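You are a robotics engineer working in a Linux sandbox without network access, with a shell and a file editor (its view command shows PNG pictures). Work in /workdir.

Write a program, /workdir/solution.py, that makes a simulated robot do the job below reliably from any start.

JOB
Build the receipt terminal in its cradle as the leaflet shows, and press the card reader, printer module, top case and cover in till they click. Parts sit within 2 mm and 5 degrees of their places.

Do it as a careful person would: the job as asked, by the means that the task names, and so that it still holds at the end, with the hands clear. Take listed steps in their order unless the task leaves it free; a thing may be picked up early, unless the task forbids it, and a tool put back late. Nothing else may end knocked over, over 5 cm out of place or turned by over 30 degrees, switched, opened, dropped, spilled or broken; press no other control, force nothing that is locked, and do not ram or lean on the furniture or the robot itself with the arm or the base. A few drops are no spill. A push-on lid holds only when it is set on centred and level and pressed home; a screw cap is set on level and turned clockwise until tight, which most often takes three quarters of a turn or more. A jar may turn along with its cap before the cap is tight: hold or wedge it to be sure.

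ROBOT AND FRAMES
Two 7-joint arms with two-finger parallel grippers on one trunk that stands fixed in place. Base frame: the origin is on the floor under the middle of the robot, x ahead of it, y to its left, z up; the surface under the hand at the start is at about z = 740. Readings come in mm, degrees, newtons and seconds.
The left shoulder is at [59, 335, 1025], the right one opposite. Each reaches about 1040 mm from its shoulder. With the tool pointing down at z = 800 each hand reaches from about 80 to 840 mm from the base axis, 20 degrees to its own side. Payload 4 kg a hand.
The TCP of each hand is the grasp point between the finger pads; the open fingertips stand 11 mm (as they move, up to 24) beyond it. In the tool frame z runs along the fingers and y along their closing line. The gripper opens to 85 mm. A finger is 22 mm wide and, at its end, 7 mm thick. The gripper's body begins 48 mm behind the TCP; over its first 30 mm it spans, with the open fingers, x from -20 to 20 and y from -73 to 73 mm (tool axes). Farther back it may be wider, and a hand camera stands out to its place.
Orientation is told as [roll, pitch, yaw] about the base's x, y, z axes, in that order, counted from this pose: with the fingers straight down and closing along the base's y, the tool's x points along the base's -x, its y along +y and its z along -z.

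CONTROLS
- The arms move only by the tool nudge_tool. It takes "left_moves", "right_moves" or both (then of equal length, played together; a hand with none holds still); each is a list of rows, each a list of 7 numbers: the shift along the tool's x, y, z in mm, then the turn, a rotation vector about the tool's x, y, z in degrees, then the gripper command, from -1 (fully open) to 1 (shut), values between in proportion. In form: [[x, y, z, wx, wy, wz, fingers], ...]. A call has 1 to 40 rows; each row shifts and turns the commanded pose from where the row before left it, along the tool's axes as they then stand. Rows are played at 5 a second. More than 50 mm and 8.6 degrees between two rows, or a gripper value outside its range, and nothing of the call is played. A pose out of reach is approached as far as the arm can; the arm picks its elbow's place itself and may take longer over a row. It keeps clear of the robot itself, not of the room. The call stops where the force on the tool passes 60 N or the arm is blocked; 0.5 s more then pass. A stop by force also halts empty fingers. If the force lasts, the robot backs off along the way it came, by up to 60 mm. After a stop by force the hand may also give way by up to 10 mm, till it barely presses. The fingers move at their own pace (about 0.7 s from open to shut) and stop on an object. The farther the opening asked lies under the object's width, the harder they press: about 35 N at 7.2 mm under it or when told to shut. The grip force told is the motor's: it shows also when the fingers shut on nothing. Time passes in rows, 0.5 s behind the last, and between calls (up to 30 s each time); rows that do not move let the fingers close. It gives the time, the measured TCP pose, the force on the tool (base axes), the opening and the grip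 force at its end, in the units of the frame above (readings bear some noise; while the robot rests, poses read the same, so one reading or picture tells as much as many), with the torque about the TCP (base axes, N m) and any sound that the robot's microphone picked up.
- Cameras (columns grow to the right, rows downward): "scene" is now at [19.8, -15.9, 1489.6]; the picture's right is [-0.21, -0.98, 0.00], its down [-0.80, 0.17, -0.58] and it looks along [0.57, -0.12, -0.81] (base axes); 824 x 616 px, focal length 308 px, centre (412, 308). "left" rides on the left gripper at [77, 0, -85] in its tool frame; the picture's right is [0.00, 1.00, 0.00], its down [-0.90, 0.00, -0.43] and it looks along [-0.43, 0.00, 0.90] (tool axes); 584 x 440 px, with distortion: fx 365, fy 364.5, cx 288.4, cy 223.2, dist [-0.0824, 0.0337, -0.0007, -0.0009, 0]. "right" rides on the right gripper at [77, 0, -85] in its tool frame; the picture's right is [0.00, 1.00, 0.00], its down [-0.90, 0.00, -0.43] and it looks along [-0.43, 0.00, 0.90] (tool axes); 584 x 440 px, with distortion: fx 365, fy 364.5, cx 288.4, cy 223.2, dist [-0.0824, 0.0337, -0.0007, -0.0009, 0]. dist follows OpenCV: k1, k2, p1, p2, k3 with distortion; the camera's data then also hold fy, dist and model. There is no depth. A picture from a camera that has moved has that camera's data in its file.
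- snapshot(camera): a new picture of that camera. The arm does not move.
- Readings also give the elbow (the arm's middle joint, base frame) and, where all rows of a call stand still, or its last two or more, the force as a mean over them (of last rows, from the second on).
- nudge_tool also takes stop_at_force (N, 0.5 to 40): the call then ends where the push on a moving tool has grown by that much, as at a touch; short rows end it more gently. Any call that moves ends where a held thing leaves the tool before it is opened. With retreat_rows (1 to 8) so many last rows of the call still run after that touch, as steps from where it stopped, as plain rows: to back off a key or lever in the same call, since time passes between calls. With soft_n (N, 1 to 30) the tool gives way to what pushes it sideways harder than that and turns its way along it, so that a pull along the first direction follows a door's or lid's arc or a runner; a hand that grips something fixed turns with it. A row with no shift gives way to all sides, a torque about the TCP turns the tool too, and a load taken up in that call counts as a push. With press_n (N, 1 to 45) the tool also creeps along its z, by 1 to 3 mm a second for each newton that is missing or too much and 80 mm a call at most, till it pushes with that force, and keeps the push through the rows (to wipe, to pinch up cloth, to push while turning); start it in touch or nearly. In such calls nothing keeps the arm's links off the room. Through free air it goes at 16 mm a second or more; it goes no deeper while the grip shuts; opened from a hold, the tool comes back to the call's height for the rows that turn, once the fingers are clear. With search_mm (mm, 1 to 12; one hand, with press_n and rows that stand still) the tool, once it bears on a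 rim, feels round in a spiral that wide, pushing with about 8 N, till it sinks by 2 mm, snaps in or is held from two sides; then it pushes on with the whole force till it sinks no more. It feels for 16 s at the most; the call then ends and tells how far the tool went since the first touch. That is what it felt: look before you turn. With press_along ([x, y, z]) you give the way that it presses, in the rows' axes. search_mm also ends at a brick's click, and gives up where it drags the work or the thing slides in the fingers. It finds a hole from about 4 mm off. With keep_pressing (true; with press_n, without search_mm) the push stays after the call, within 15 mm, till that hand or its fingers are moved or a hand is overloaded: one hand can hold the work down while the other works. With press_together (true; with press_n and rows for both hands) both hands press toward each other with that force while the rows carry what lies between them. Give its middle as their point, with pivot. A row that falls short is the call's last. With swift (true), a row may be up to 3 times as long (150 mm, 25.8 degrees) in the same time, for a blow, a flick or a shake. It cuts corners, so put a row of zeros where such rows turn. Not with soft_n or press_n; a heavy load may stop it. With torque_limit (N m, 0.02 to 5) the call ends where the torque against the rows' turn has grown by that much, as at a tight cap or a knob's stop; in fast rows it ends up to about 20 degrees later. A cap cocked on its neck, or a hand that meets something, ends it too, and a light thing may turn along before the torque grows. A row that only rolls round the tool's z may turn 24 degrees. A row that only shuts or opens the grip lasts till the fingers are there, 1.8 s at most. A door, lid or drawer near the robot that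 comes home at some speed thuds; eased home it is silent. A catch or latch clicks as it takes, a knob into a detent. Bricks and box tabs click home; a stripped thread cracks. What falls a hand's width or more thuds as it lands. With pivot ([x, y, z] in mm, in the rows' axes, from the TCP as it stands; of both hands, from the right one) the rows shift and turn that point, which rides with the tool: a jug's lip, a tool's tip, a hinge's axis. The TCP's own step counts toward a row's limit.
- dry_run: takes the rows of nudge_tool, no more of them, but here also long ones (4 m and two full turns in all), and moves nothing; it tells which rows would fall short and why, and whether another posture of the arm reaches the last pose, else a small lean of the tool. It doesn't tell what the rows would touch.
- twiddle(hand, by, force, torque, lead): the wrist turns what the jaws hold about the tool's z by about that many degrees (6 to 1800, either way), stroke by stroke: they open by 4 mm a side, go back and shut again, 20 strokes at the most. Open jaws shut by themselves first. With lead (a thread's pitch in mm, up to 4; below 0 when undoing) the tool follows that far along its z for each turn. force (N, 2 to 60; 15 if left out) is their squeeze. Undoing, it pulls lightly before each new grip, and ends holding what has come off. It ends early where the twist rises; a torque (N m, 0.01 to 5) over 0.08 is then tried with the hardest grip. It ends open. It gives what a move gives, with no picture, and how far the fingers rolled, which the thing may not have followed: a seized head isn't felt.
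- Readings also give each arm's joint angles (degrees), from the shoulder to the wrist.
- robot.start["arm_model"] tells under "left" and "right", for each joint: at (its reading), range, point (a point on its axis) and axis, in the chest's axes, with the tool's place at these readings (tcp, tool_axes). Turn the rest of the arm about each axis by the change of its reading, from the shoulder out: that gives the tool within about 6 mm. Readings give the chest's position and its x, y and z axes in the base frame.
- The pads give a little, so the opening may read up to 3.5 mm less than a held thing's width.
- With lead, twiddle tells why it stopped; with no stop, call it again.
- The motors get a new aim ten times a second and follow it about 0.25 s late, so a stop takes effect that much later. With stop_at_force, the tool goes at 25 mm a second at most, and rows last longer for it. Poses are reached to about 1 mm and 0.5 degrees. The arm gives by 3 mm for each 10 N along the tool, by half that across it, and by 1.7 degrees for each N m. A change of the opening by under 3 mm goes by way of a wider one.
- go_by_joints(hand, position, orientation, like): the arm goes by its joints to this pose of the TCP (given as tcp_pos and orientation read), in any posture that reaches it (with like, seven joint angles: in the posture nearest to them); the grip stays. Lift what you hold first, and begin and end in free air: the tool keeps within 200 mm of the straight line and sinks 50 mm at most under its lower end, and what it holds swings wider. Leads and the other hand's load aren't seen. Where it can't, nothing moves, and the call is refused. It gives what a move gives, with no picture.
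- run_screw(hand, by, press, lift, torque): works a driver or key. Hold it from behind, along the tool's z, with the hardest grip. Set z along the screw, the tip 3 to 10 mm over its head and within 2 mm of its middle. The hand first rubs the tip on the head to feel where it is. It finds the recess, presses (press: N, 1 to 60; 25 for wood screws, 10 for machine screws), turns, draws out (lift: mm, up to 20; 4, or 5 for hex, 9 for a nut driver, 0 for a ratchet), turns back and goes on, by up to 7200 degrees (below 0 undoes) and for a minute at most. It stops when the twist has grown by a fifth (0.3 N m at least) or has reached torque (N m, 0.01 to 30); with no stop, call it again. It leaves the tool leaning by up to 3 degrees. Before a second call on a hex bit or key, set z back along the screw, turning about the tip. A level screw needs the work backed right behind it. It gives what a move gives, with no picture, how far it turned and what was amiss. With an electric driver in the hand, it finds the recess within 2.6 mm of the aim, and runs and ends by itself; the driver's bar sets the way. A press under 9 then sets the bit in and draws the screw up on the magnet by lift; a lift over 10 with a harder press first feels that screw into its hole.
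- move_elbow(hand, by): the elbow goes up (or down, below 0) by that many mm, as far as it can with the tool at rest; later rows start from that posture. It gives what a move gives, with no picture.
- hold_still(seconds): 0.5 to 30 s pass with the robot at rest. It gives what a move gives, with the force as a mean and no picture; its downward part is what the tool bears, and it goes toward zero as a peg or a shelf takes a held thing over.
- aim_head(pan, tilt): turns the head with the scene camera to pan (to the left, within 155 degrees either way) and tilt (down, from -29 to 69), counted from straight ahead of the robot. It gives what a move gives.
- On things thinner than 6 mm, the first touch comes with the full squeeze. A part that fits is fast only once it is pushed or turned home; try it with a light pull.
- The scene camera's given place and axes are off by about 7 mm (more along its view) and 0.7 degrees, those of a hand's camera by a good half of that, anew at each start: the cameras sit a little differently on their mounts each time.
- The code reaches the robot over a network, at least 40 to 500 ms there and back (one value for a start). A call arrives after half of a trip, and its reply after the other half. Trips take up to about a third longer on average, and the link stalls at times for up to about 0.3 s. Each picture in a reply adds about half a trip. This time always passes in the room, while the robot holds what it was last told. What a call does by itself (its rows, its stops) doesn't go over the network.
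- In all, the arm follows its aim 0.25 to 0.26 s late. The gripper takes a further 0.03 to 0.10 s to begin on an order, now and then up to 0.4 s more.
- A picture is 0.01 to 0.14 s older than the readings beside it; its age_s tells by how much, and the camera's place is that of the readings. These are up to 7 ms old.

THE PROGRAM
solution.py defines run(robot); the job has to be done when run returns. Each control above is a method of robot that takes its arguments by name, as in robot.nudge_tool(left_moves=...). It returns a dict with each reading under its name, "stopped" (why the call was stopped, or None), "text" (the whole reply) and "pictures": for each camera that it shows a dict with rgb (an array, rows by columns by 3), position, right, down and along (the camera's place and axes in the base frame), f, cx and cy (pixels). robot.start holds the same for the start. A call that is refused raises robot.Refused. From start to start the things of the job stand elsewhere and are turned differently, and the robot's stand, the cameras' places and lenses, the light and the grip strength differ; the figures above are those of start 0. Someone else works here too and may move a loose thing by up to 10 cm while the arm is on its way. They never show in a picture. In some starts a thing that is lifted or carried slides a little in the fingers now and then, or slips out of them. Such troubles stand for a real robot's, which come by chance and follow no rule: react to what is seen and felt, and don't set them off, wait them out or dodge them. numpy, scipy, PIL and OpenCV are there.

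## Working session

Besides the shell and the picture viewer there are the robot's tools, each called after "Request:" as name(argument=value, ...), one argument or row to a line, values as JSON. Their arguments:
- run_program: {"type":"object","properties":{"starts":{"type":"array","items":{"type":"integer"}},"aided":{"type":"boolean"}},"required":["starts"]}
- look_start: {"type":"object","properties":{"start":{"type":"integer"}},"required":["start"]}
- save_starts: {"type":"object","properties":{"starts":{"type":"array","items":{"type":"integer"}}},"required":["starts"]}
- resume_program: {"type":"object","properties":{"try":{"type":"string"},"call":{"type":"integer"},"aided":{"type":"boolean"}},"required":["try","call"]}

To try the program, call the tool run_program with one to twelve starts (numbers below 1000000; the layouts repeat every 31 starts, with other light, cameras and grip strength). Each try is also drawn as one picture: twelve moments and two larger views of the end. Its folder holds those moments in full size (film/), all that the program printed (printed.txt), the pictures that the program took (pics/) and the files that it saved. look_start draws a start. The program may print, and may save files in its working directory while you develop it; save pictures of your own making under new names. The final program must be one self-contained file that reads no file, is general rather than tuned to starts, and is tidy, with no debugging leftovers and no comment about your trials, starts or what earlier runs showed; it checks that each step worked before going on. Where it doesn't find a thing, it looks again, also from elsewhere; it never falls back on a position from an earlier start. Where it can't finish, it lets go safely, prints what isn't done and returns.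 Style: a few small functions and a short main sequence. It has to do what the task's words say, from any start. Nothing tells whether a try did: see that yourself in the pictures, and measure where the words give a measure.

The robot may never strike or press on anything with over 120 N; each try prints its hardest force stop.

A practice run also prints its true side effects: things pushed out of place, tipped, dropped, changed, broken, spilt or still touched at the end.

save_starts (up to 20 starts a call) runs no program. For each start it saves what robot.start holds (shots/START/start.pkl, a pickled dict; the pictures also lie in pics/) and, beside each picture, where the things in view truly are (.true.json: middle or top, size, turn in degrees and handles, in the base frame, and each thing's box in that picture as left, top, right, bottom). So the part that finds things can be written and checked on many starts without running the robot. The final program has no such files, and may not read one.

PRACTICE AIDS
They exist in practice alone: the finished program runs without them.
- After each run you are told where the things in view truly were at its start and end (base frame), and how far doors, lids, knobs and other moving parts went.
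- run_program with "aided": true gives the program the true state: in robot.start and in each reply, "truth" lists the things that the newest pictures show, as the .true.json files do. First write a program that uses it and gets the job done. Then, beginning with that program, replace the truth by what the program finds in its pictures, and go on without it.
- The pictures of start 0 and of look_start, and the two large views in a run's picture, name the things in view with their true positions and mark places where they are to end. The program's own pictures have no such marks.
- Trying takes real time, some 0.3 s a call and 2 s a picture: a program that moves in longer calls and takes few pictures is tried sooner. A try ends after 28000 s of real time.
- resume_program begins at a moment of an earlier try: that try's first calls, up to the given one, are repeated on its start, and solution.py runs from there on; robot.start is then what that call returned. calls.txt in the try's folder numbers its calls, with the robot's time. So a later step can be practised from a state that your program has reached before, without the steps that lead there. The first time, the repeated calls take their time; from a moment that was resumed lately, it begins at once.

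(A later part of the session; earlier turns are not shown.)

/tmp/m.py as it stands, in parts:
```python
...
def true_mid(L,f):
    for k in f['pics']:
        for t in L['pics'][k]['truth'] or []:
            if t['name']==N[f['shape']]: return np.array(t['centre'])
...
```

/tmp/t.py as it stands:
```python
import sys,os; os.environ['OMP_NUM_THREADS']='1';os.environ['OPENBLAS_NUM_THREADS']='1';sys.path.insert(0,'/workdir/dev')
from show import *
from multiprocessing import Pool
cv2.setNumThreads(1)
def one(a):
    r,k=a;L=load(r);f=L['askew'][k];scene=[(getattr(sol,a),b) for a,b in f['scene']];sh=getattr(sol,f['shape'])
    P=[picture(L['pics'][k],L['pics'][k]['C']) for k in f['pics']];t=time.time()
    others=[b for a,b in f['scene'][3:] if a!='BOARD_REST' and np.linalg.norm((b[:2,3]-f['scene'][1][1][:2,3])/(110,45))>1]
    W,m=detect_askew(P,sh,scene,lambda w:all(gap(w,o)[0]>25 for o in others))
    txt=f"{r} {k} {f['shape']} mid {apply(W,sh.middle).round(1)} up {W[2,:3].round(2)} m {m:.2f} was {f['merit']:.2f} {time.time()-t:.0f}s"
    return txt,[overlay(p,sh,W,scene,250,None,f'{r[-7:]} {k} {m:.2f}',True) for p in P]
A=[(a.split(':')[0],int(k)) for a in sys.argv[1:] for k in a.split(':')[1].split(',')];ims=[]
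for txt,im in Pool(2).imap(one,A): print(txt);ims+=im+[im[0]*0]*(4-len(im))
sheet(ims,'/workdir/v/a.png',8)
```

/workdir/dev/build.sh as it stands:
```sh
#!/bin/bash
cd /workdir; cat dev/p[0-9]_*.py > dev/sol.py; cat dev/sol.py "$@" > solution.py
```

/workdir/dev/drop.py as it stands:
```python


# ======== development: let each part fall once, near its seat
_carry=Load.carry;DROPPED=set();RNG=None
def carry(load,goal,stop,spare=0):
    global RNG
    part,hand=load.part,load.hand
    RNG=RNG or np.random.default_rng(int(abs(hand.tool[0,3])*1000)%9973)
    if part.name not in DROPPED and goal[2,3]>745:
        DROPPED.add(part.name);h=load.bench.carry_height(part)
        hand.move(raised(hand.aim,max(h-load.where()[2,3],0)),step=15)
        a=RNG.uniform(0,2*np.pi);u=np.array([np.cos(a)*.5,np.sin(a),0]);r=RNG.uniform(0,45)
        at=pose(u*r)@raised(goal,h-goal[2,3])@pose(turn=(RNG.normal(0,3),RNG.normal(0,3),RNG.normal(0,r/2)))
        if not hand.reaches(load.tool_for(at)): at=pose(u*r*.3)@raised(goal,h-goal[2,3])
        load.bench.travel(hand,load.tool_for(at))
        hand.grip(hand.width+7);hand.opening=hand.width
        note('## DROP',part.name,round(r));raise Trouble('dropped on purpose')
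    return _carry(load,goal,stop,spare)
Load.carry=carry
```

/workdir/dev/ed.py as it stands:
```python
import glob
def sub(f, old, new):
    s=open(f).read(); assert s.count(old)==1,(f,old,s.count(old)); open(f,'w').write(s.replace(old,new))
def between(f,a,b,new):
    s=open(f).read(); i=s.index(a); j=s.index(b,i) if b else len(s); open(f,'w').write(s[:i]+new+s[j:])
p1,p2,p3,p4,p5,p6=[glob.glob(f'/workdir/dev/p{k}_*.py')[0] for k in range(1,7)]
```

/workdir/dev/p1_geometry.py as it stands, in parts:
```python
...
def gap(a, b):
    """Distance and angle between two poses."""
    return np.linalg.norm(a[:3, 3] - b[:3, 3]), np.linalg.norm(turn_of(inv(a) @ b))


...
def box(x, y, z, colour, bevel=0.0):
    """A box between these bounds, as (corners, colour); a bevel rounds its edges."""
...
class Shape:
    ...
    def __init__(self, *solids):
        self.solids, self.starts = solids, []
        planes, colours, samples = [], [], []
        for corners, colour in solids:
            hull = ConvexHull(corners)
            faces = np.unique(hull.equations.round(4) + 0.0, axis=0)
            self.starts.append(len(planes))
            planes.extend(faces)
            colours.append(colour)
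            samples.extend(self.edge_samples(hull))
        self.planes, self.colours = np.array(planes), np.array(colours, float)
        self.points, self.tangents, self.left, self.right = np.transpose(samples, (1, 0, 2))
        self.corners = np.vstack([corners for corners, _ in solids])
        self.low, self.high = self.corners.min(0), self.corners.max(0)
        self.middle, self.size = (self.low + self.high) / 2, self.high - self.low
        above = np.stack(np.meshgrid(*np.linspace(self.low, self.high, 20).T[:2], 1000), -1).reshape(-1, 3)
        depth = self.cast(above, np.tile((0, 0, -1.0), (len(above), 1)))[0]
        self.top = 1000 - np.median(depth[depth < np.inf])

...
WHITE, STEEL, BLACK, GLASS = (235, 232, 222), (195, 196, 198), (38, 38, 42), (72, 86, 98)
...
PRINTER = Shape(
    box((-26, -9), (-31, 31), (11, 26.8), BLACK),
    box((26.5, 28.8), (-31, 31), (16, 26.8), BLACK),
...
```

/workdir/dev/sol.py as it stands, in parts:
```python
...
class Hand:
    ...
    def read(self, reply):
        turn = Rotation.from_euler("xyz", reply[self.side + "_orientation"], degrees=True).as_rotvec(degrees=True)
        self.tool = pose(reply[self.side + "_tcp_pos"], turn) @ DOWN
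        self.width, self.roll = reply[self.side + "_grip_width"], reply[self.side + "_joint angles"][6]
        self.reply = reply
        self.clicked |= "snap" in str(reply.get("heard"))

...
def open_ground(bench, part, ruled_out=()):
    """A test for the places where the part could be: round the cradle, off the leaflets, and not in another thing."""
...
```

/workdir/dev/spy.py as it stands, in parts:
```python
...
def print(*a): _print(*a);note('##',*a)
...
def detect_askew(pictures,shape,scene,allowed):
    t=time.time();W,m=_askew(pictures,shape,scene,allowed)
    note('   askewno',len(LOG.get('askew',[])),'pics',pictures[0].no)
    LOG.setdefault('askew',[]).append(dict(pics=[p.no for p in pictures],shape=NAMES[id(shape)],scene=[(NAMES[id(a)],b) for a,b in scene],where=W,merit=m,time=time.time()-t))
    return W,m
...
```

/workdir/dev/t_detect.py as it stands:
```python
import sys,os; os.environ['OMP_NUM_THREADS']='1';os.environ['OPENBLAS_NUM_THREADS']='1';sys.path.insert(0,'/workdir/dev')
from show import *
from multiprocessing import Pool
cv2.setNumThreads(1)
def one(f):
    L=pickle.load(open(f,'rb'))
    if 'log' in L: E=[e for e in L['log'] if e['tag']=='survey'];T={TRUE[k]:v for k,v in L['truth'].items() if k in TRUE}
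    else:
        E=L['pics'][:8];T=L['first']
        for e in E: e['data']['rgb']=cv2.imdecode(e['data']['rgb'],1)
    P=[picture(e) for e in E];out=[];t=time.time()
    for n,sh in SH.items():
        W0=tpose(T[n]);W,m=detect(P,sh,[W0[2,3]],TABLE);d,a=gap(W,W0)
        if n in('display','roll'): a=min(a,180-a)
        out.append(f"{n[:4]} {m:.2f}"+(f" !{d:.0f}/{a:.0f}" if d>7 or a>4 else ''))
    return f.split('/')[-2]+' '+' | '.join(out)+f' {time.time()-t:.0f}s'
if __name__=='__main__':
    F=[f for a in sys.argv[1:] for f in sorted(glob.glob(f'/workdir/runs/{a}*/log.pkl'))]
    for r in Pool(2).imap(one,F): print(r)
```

View /workdir/v/a.png

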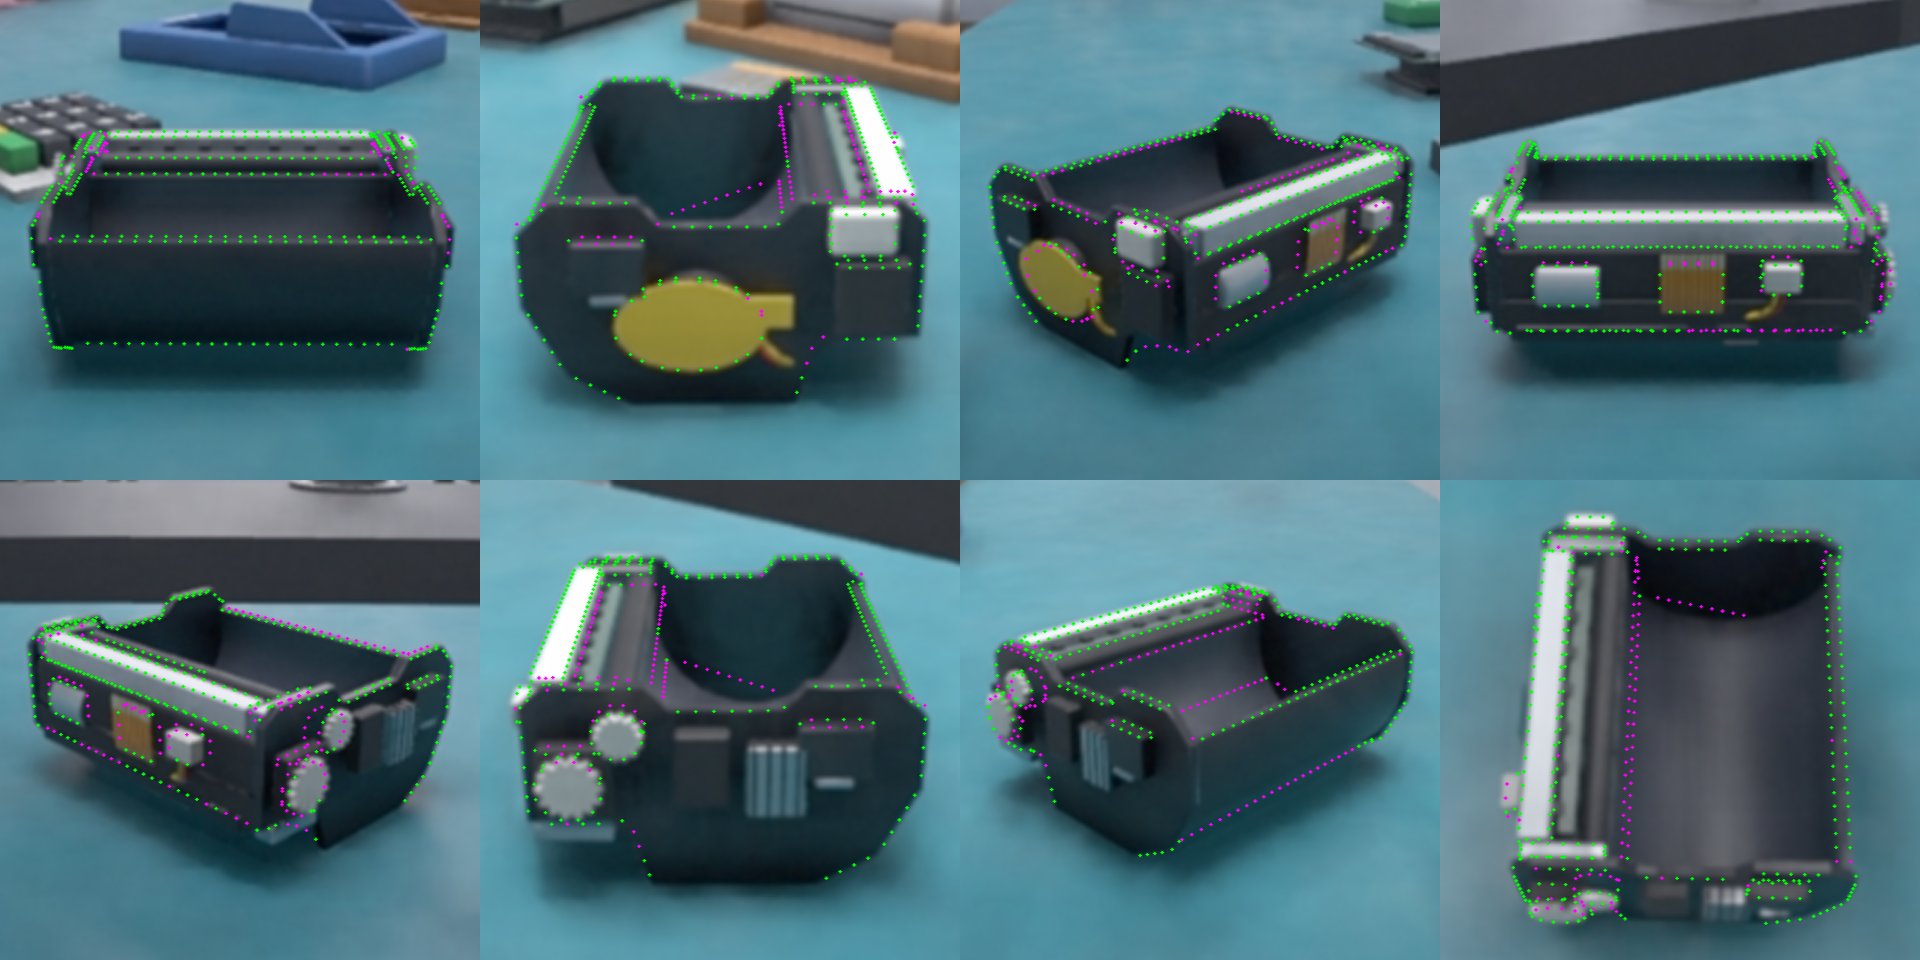

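```bash
cd /workdir; PYTHONPATH=dev python - <<'P'
from ed import *
sub(p1,"np.median(depth[depth < np.inf])","np.percentile(depth[depth < np.inf], 35)")
sub(p1,"box((-26, -9), (-31, 31), (11, 26.8), BLACK)","box((-26, -7.7), (-31, 31), (11, 26.8), BLACK)")
P
bash dev/build.sh dev/spy.py dev/drop.py
python - <<'P'
s=open('/tmp/t.py').read()
s=s.replace("""    W,m=detect_askew(P,sh,scene,lambda w:all(gap(w,o)[0]>25 for o in others))
""","""    class B: cradle=f['scene'][1][1];parts=[]
    class Q: shape=sh
    W,m=detect_askew(P,sh,scene,open_ground(B,Q,others))
    if W is None: return f'{r} {k} none',[]
    import m as M;tm=M.true_mid(L,f)
""").replace("""up {W[2,:3].round(2)}""","""true {tm} up {W[2,:3].round(2)}""").replace("print(txt);ims+=im+[im[0]*0]*(4-len(im))","print(txt);ims+=im and im+[im[0]*0]*(4-len(im))")
open('/tmp/t.py','w').write(s)
P
python dev/t_detect.py 007 010 015; python /tmp/t.py 015_start6:3 015_start18:6,9,10 015_start11:0 015_start9:0
```

```text
007_start10 crad 0.87 | read 0.92 | batt 0.86 | boar 0.81 !13/1 | prin 0.79 | keyp 0.83 | disp 0.90 | roll 0.88 !9/0 | cove 0.94 | top  0.71 25s
007_start6 crad 0.89 | read 0.94 | batt 0.92 | boar 0.89 | prin 0.84 | keyp 0.90 | disp 0.94 | roll 0.98 | cove 0.88 | top  0.76 24s
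010_start11 crad 0.91 | read 0.92 | batt 0.93 | boar 0.87 | prin 0.80 | keyp 0.91 | disp 0.86 | roll 0.95 | cove 0.82 | top  0.59 28s
010_start18 crad 0.78 !8/1 | read 0.92 | batt 0.81 !5/179 | boar 0.81 | prin 0.81 !10/0 | keyp 0.85 | disp 0.92 | roll 0.97 | cove 0.81 | top  0.63 30s
010_start9 crad 0.89 | read 0.93 | batt 0.88 | boar 0.86 | prin 0.75 | keyp 0.89 | disp 0.92 | roll 0.96 | cove 0.92 | top  0.72 29s
015_start11 crad 0.91 | read 0.92 | batt 0.90 | boar 0.87 | prin 0.79 | keyp 0.89 | disp 0.87 | roll 0.95 | cove 0.84 | top  0.57 35s
015_start18 crad 0.79 | read 0.92 | batt 0.82 | boar 0.81 | prin 0.82 !10/0 | keyp 0.84 | disp 0.93 | roll 0.97 | cove 0.81 | top  0.64 39s
015_start6 crad 0.89 | read 0.93 | batt 0.94 | boar 0.88 | prin 0.83 | keyp 0.89 | disp 0.95 | roll 0.98 | cove 0.86 | top  0.76 31s
015_start9 crad 0.87 | read 0.93 | batt 0.88 | boar 0.85 | prin 0.77 | keyp 0.89 | disp 0.92 | roll 0.96 | cove 0.92 | top  0.72 26s
015_start6 3 PRINTER mid [869.5 150.6 775.1] true [763.  60. 770.] up [-0.89  0.19  0.41] m 0.15 was 0.55 243s
015_start18 6 PRINTER mid [641.4 -94.2 774.2] true [640. -96. 776.] up [0.38 0.52 0.77] m 0.52 was 0.53 236s
015_start18 9 DISPLAY mid [ 628.9 -171.2  744.7] true [ 629. -171.  745.] up [ 0. -0.  1.] m 0.87 was 0.67 30s
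015_start18 10 DISPLAY mid [ 628.8 -170.9  744.9] true [ 629. -171.  745.] up [-0.    0.01  1.  ] m 0.91 was 0.58 27s
015_start11 0 READER mid [535.   48.1 776.5] true [535.  49. 776.] up [-0.35  0.92 -0.21] m 0.79 was 0.72 67s
015_start9 0 READER mid [ 492.8 -123.4  754.1] true [524. -97. 761.] up [-0.02 -0.03  1.  ] m -0.00 was 0.66 119s
```

View /workdir/v/a.png

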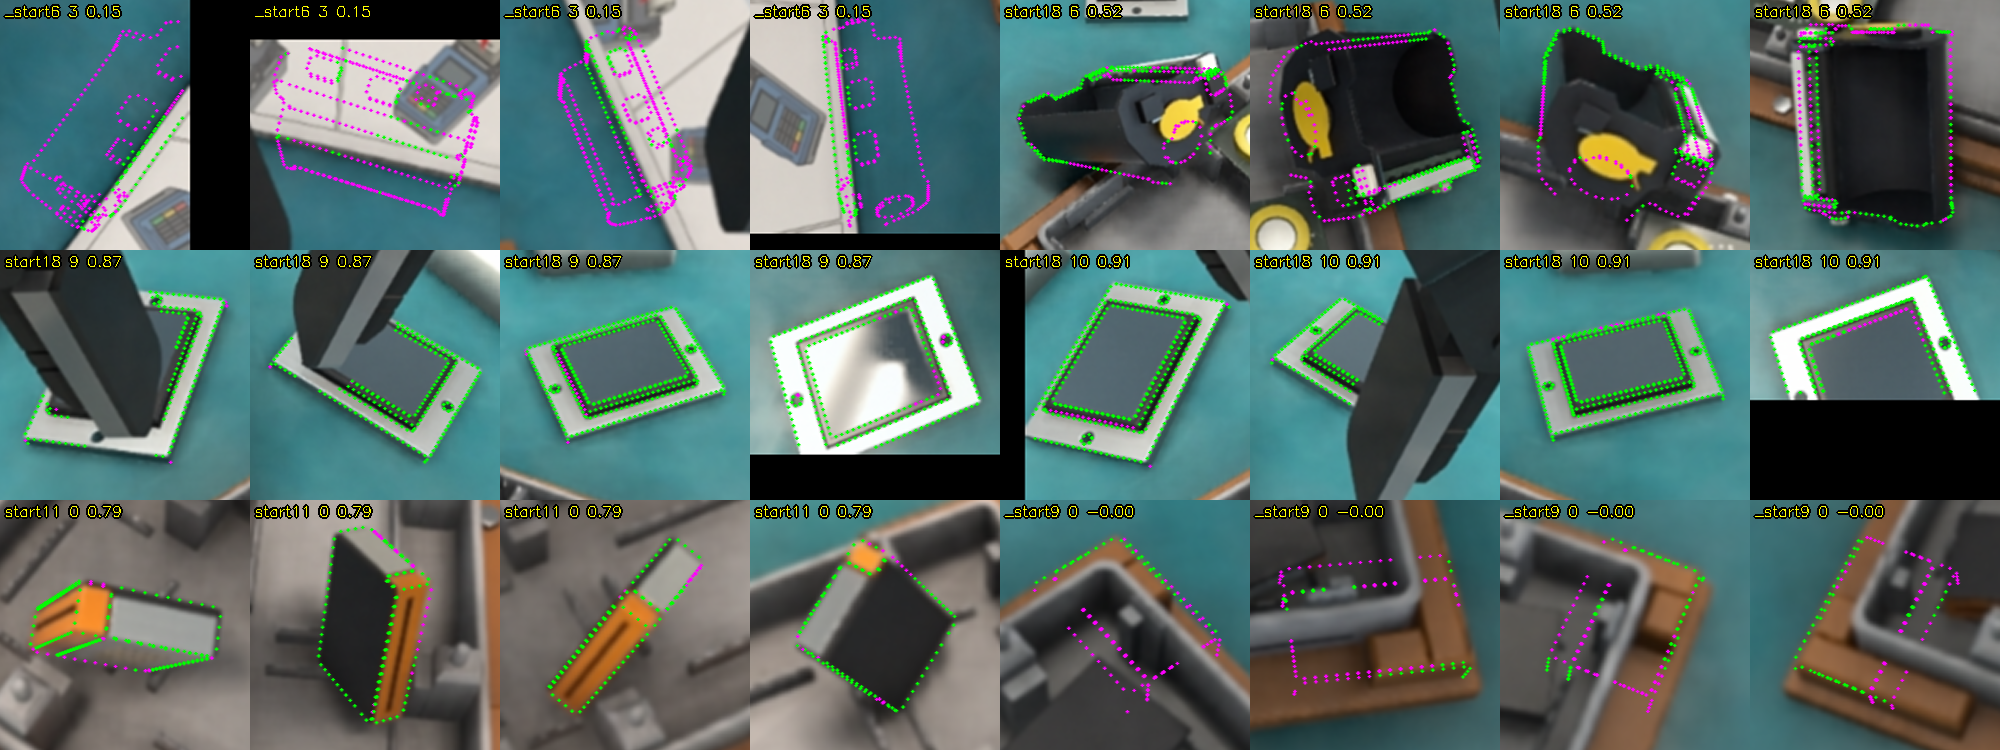

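```bash
cd /workdir; ls; ls dev; wc -l dev/p*.py; cat dev/p1_geometry.py
```

```text
dev
pics
runs
shots
solution.py
start0
v
ba.py
ba18.pkl
base.py
build.sh
cam.py
data18.py
drop.py
ed.py
edges18.py
fit18.py
intr18.py
joint18.pkl
joint18.py
list.py
logs.py
mont.py
old
p1_geometry.py
p2_vision.py
p3_motion.py
p4_find.py
p5_work.py
p6_handle.py
show.py
showlog.py
sol.py
spy.py
sum.sh
t_aided.py
t_detect.py
t_fine.py
t_survey.py
viz.py
x_lean.py
x_side.py
  241 dev/p1_geometry.py
  217 dev/p2_vision.py
  152 dev/p3_motion.py
  137 dev/p4_find.py
  321 dev/p5_work.py
  255 dev/p6_handle.py
 1323 total
"""Build the receipt terminal in its cradle.

Every part is known as a few convex solids. The hand cameras are calibrated on the cradle, the parts are
found by colour and measured by their edges, on the bench, in the fingers and in the case.
Units are mm, degrees and newtons. A pose is a 4 x 4 matrix. The axes of a part are those of the finished
terminal: x from the card slot to the printer, y to the left, z up from the part's underside.
"""
import functools
import itertools
from dataclasses import dataclass, field

import cv2
import numpy as np
from scipy.fft import irfft2, rfft2
from scipy.ndimage import gaussian_filter1d
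from scipy.optimize import least_squares
from scipy.spatial import ConvexHull
from scipy.spatial.transform import Rotation

# ---------------------------------------------------------------- poses


def pose(shift=(0, 0, 0), turn=(0, 0, 0)):
    """The pose with this shift and this rotation vector."""
    matrix = np.eye(4)
    matrix[:3, :3] = Rotation.from_rotvec(np.array(turn, float), degrees=True).as_matrix()
    matrix[:3, 3] = shift
    return matrix


def flat(x, y, z, yaw=0.0):
    return pose((x, y, z), (0, 0, yaw))


def raised(matrix, by):
    return flat(0, 0, by) @ matrix


def inv(matrix):
    return np.linalg.inv(matrix)


def apply(matrix, points):
    return np.asarray(points, float) @ matrix[:3, :3].T + matrix[:3, 3]


def turn_of(matrix):
    return Rotation.from_matrix(matrix[:3, :3]).as_rotvec(degrees=True)


def yaw_of(matrix):
    return np.degrees(np.arctan2(matrix[1, 0], matrix[0, 0]))


def tilt_of(matrix):
    return np.degrees(np.arccos(np.clip(matrix[2, 2], -1, 1)))


def wrap(angle):
    return (angle + 180) % 360 - 180


def gap(a, b):
    """Distance and angle between two poses."""
    return np.linalg.norm(a[:3, 3] - b[:3, 3]), np.linalg.norm(turn_of(inv(a) @ b))


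def unit(vectors):
    return vectors / (np.linalg.norm(vectors, axis=-1, keepdims=True) + 1e-9)


# ---------------------------------------------------------------- shapes


def box(x, y, z, colour, bevel=0.0):
    """A box between these bounds, as (corners, colour); a bevel rounds its edges."""
    corners = np.array(list(itertools.product(x, y, z)), float)
    if bevel:
        inward = np.sign(corners.mean(0) - corners) * bevel
        steps = [(0, 1, 1), (1, 0, 1), (1, 1, 0), (.3, .3, 1), (.3, 1, .3), (1, .3, .3)]
        corners = np.vstack([corners + inward * step for step in steps])
    return corners, colour


def prism(axis, span, outline, colour):
    """A convex outline drawn out along one of the axes; the outline gives the other two coordinates."""
    return np.vstack([np.insert(np.array(outline, float), axis, end, axis=1) for end in span]), colour


def rod(axis, span, middle, radius, colour, sides=12):
    angles = np.arange(sides) * 2 * np.pi / sides
    return prism(axis, span, np.add(middle, np.multiply(radius, np.c_[np.cos(angles), np.sin(angles)])), colour)


def mirrored(axis, *solids):
    """The solids and their mirror images along this axis."""
    flip = np.where(np.arange(3) == axis, -1, 1)
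    return [*solids, *((corners * flip, colour) for corners, colour in solids)]


class Shape:
    """Convex solids, with their face planes, points sampled along their edges, and the usual height of their top."""

    def __init__(self, *solids):
        self.solids, self.starts = solids, []
        planes, colours, samples = [], [], []
        for corners, colour in solids:
            hull = ConvexHull(corners)
            faces = np.unique(hull.equations.round(4) + 0.0, axis=0)
            self.starts.append(len(planes))
            planes.extend(faces)
            colours.append(colour)
            samples.extend(self.edge_samples(hull))
        self.planes, self.colours = np.array(planes), np.array(colours, float)
        self.points, self.tangents, self.left, self.right = np.transpose(samples, (1, 0, 2))
        self.corners = np.vstack([corners for corners, _ in solids])
        self.low, self.high = self.corners.min(0), self.corners.max(0)
        self.middle, self.size = (self.low + self.high) / 2, self.high - self.low
        above = np.stack(np.meshgrid(*np.linspace(self.low, self.high, 20).T[:2], 1000), -1).reshape(-1, 3)
        depth = self.cast(above, np.tile((0, 0, -1.0), (len(above), 1)))[0]
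        self.top = 1000 - np.percentile(depth[depth < np.inf], 35)

    @staticmethod
    def edge_samples(hull, spacing=2.5):
        for face, (triangle, neighbours) in enumerate(zip(hull.simplices, hull.neighbors)):
            for k, other in enumerate(neighbours):
                left, right = hull.equations[face, :3], hull.equations[other, :3]
                if other > face and left @ right < 0.9999:
                    a, b = hull.points[np.delete(triangle, k)]
                    count = int(np.linalg.norm(b - a) / spacing + 0.3)
                    for i in range(count):
                        yield a + (b - a) * (i + 0.75) / (count + 0.5), unit(b - a), left, right

    def cast(self, origins, directions):
        """Depth, solid and face normal where each ray first meets the shape (depth inf for a miss)."""
        slope = directions @ self.planes[:, :3].T
        slope[slope == 0] = 1e-9
        depth = -(origins @ self.planes[:, :3].T + self.planes[:, 3]) / slope
        entering = np.where(slope < 0, depth, -np.inf)
        enter = np.maximum.reduceat(entering, self.starts, axis=1)
        leave = np.minimum.reduceat(np.where(slope > 0, depth, np.inf), self.starts, axis=1)
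        enter[(enter > leave) | (enter < 0)] = np.inf
        nearest = enter.min(1)
        face = (entering == nearest[:, None]).argmax(1)
        return nearest, enter.argmin(1), self.planes[face, :3]

    def lowest(self, where):
        return apply(where, self.corners)[:, 2].min()

    def laid(self, turn):
        """The pose in which the shape, turned by this rotation vector, stands on the ground over the origin."""
        turned = pose(turn=turn) @ pose(-self.middle)
        return raised(turned, -self.lowest(turned))

    def clearance(self, points):
        """About how far the nearest of these points stays outside the shape."""
        return np.maximum.reduceat(points @ self.planes[:, :3].T + self.planes[:, 3], self.starts, axis=1).min()


TEAL, BROWN, GREY, LIGHT = (62, 132, 140), (160, 102, 60), (135, 137, 140), (170, 172, 175)
WHITE, STEEL, BLACK, GLASS = (235, 232, 222), (195, 196, 198), (38, 38, 42), (72, 86, 98)
RED, YELLOW, GREEN, BLUE = (215, 70, 60), (225, 195, 60), (60, 160, 85), (66, 106, 175)
ORANGE, OLIVE, LAMINATE, HOLE = (225, 145, 65), (140, 130, 50), (62, 78, 72), (50, 70, 72)

BENCH = Shape(box((-3000, 3000), (-3000, 3000), (-10, 0), TEAL))
LEAFLET = Shape(prism(1, (-210, 210), ((198, 0), (324, 266), (390, 0)), WHITE))
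NEST = Shape(
    box((-120, 120), (-57.9, 57.9), (0, 7.8), BROWN),
    *mirrored(1, *mirrored(0, box((70, 115.8), (44.4, 54), (8, 18.5), BROWN),
                           box((106.5, 115.8), (31.5, 44.4), (8, 18.5), BROWN))))
CASE = Shape(
    box((-103, 103), (-41, 41), (8, 11), GREY),
    *mirrored(0, box((102.5, 104.8), (-39, 39), (10, 30), LIGHT)),
    *(box((x - 1, x + 1), (-12, 12), (11, 16.5), GREY) for x in (-51.6, 19.7)),
    *mirrored(1, box((-102, 102), (40.4, 43), (10, 30), LIGHT),
              *(box((x - 5, x + 5), (24, 28.5), (11, 30), LIGHT) for x in (-68, -3)),
              *(box((x - 5, x + 5), (28.5, 40.2), (11, 34.7), LIGHT) for x in (-68, -3)),
              *(rod(2, (34.7, 42), (x, 34), 1.6, LIGHT, 6) for x in (-68, -3)),
              box((-99.3, -95.8), (23, 28), (11, 30), LIGHT), box((-43, 13), (19.7, 22), (11, 16.5), GREY),
              box((27.8, 30.4), (17, 28), (11, 34), LIGHT), box((38.5, 42), (30, 39.5), (11, 30), LIGHT)))
CRADLE = Shape(*NEST.solids, *CASE.solids)
BOARD_REST = Shape(box((-25, 25), (-18, 18), (-14, 0), BLACK))
READER = Shape(
    box((-8, 14), (-20, 20), (0, 9.5), BLACK),
    box((-14, -8), (-20, 20), (0, 0.4), BLACK),
    box((-14, -8), (-20, 20), (0.4, 9.7), ORANGE),
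    box((-7.7, 13), (-20, 20), (9.5, 9.7), STEEL))
BATTERY = Shape(
    box((-34, 34), (-19, 19), (0, 18), GREEN, bevel=4),
    box((-22.1, 22.1), (-12.1, 12.1), (18, 18.2), WHITE),
    box((-16, -6.5), (-8.7, 8.7), (18.2, 18.3), GREY))
BOARD = Shape(
    box((-63, 63), (-28, 28), (0, 3), LAMINATE),
    box((-51.8, -8), (-22.8, 14.8), (3, 6), STEEL),
    box((-2.5, 10), (-22, 0), (3, 5), STEEL),
    box((16.4, 32.5), (-18, -1), (3, 7), WHITE),
    box((12.5, 34), (2.5, 20), (3, 5), OLIVE),
    box((-55.5, -46.5), (19.5, 26.5), (3, 6), STEEL),
    box((53, 62), (14.5, 26.5), (3, 5), STEEL),
    box((-62, -56), (-24, 23), (3, 6), BLACK),
    rod(2, (3, 6.4), (49.5, -12), 11, YELLOW),
    rod(2, (6.4, 6.5), (49.5, -12), 6, STEEL))
PRINTER = Shape(
    box((-26, -7.7), (-31, 31), (11, 26.8), BLACK),
    box((26.5, 28.8), (-31, 31), (16, 26.8), BLACK),
    prism(1, (-31, 31), ((-11, 11), (-7, 11), (3, 3.5), (14, 3.5), (14, 1), (-7, 1)), BLACK),
    prism(1, (-31, 31), ((14, 1), (14, 3.5), (26.5, 16), (28.8, 16), (23.5, 5.5)), BLACK),
    box((-25.7, -20.8), (-28, 28), (26.8, 31.3), STEEL),
    *mirrored(1, box((-25, -11.5), (28.7, 31), (29.5, 31.5), GREY),
              box((-24.5, -14.5), (33, 35.5), (12, 23), BLACK), box((12, 22), (33, 35.5), (18, 26.5), BLACK),
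              prism(1, (31, 33), ((-26.5, 11), (-26.5, 28.5), (-24, 31.5), (-9.5, 31.5), (-6.5, 28), (-9, 11)), BLACK),
              prism(1, (31, 33), ((-12, 11), (-9, 28), (29.4, 28), (29.4, 16), (24, 5), (15, 0), (-9, 0)), BLACK),
              prism(1, (31, 33), ((10, 28), (12.5, 31.5), (24.5, 31.5), (28.5, 28)), BLACK)),
    box((-22, -13.5), (33, 36), (25, 31), WHITE),
    rod(1, (33, 34.2), (6, 13.3), (11, 7.3), YELLOW),
    rod(1, (-37, -35.5), (-20, 18), 4.8, WHITE),
    rod(1, (-36, -33), (-13, 25.7), 3.6, WHITE),
    box((-29.5, -26), (-20.5, -14), (19.5, 25), WHITE),
    box((-26.8, -26), (-7.5, 3.3), (15, 24), BROWN),
    box((-27.5, -26), (14, 25), (16.5, 24), STEEL))
KEYPAD = Shape(
    box((-30, 30), (-38, 38), (0, 4.2), WHITE),
    *mirrored(1, rod(2, (4.2, 4.3), (0, 34), 2.4, HOLE, 6)),
    box((-15, 25.7), (-26.6, 26.6), (4.2, 13), BLACK),
    *(box((-25.7, -16.3), (y - 8.2, y + 8.2), (4.2, 13), colour)
      for y, colour in ((18.4, RED), (0, YELLOW), (-18.4, GREEN))))
DISPLAY = Shape(
    box((-28, 28), (-38, 38), (0, 5.1), STEEL),
    *mirrored(1, rod(2, (5.1, 5.2), (0, 34), 2.4, HOLE, 6)),
    box((-21.6, 21.6), (-26.8, 26.8), (5.1, 9.5), BLACK),
    box((-18.5, 18.5), (-23.9, 23.9), (9.5, 10), GLASS))
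TOP_CASE = Shape(
    *mirrored(0, box((62, 69.5), (-43, 43), (0, 16.2), BLUE, bevel=2.5)),
    *(box(x, (-30, 30), (14, 16.2), BLUE) for x in ((-65, -59.9), (-4.7, 10), (55.4, 65))),
    *mirrored(1, box((-69.5, 69.5), (36, 43), (0, 16.2), BLUE, bevel=2.5), box((-65, 65), (28, 39), (14, 16.2), BLUE),
              prism(1, (35, 39), ((-55, 16), (-37, 31.2), (4, 31.2), (6, 16)), BLUE)))
ROLL = Shape(rod(1, (-28.5, 28.5), (0, 15), 15, WHITE, 32), rod(1, (-28.6, 28.6), (0, 15), 5.5, BLACK))
COVER = Shape(
    box((-35.5, 35.5), (-43, 43), (0, 24.6), WHITE, bevel=3),
    box((-27.2, -24.2), (-30, 30), (24.6, 24.7), BLACK),
    box((-6, 6), (-16, 16), (24.6, 35), WHITE, bevel=1.5))
```

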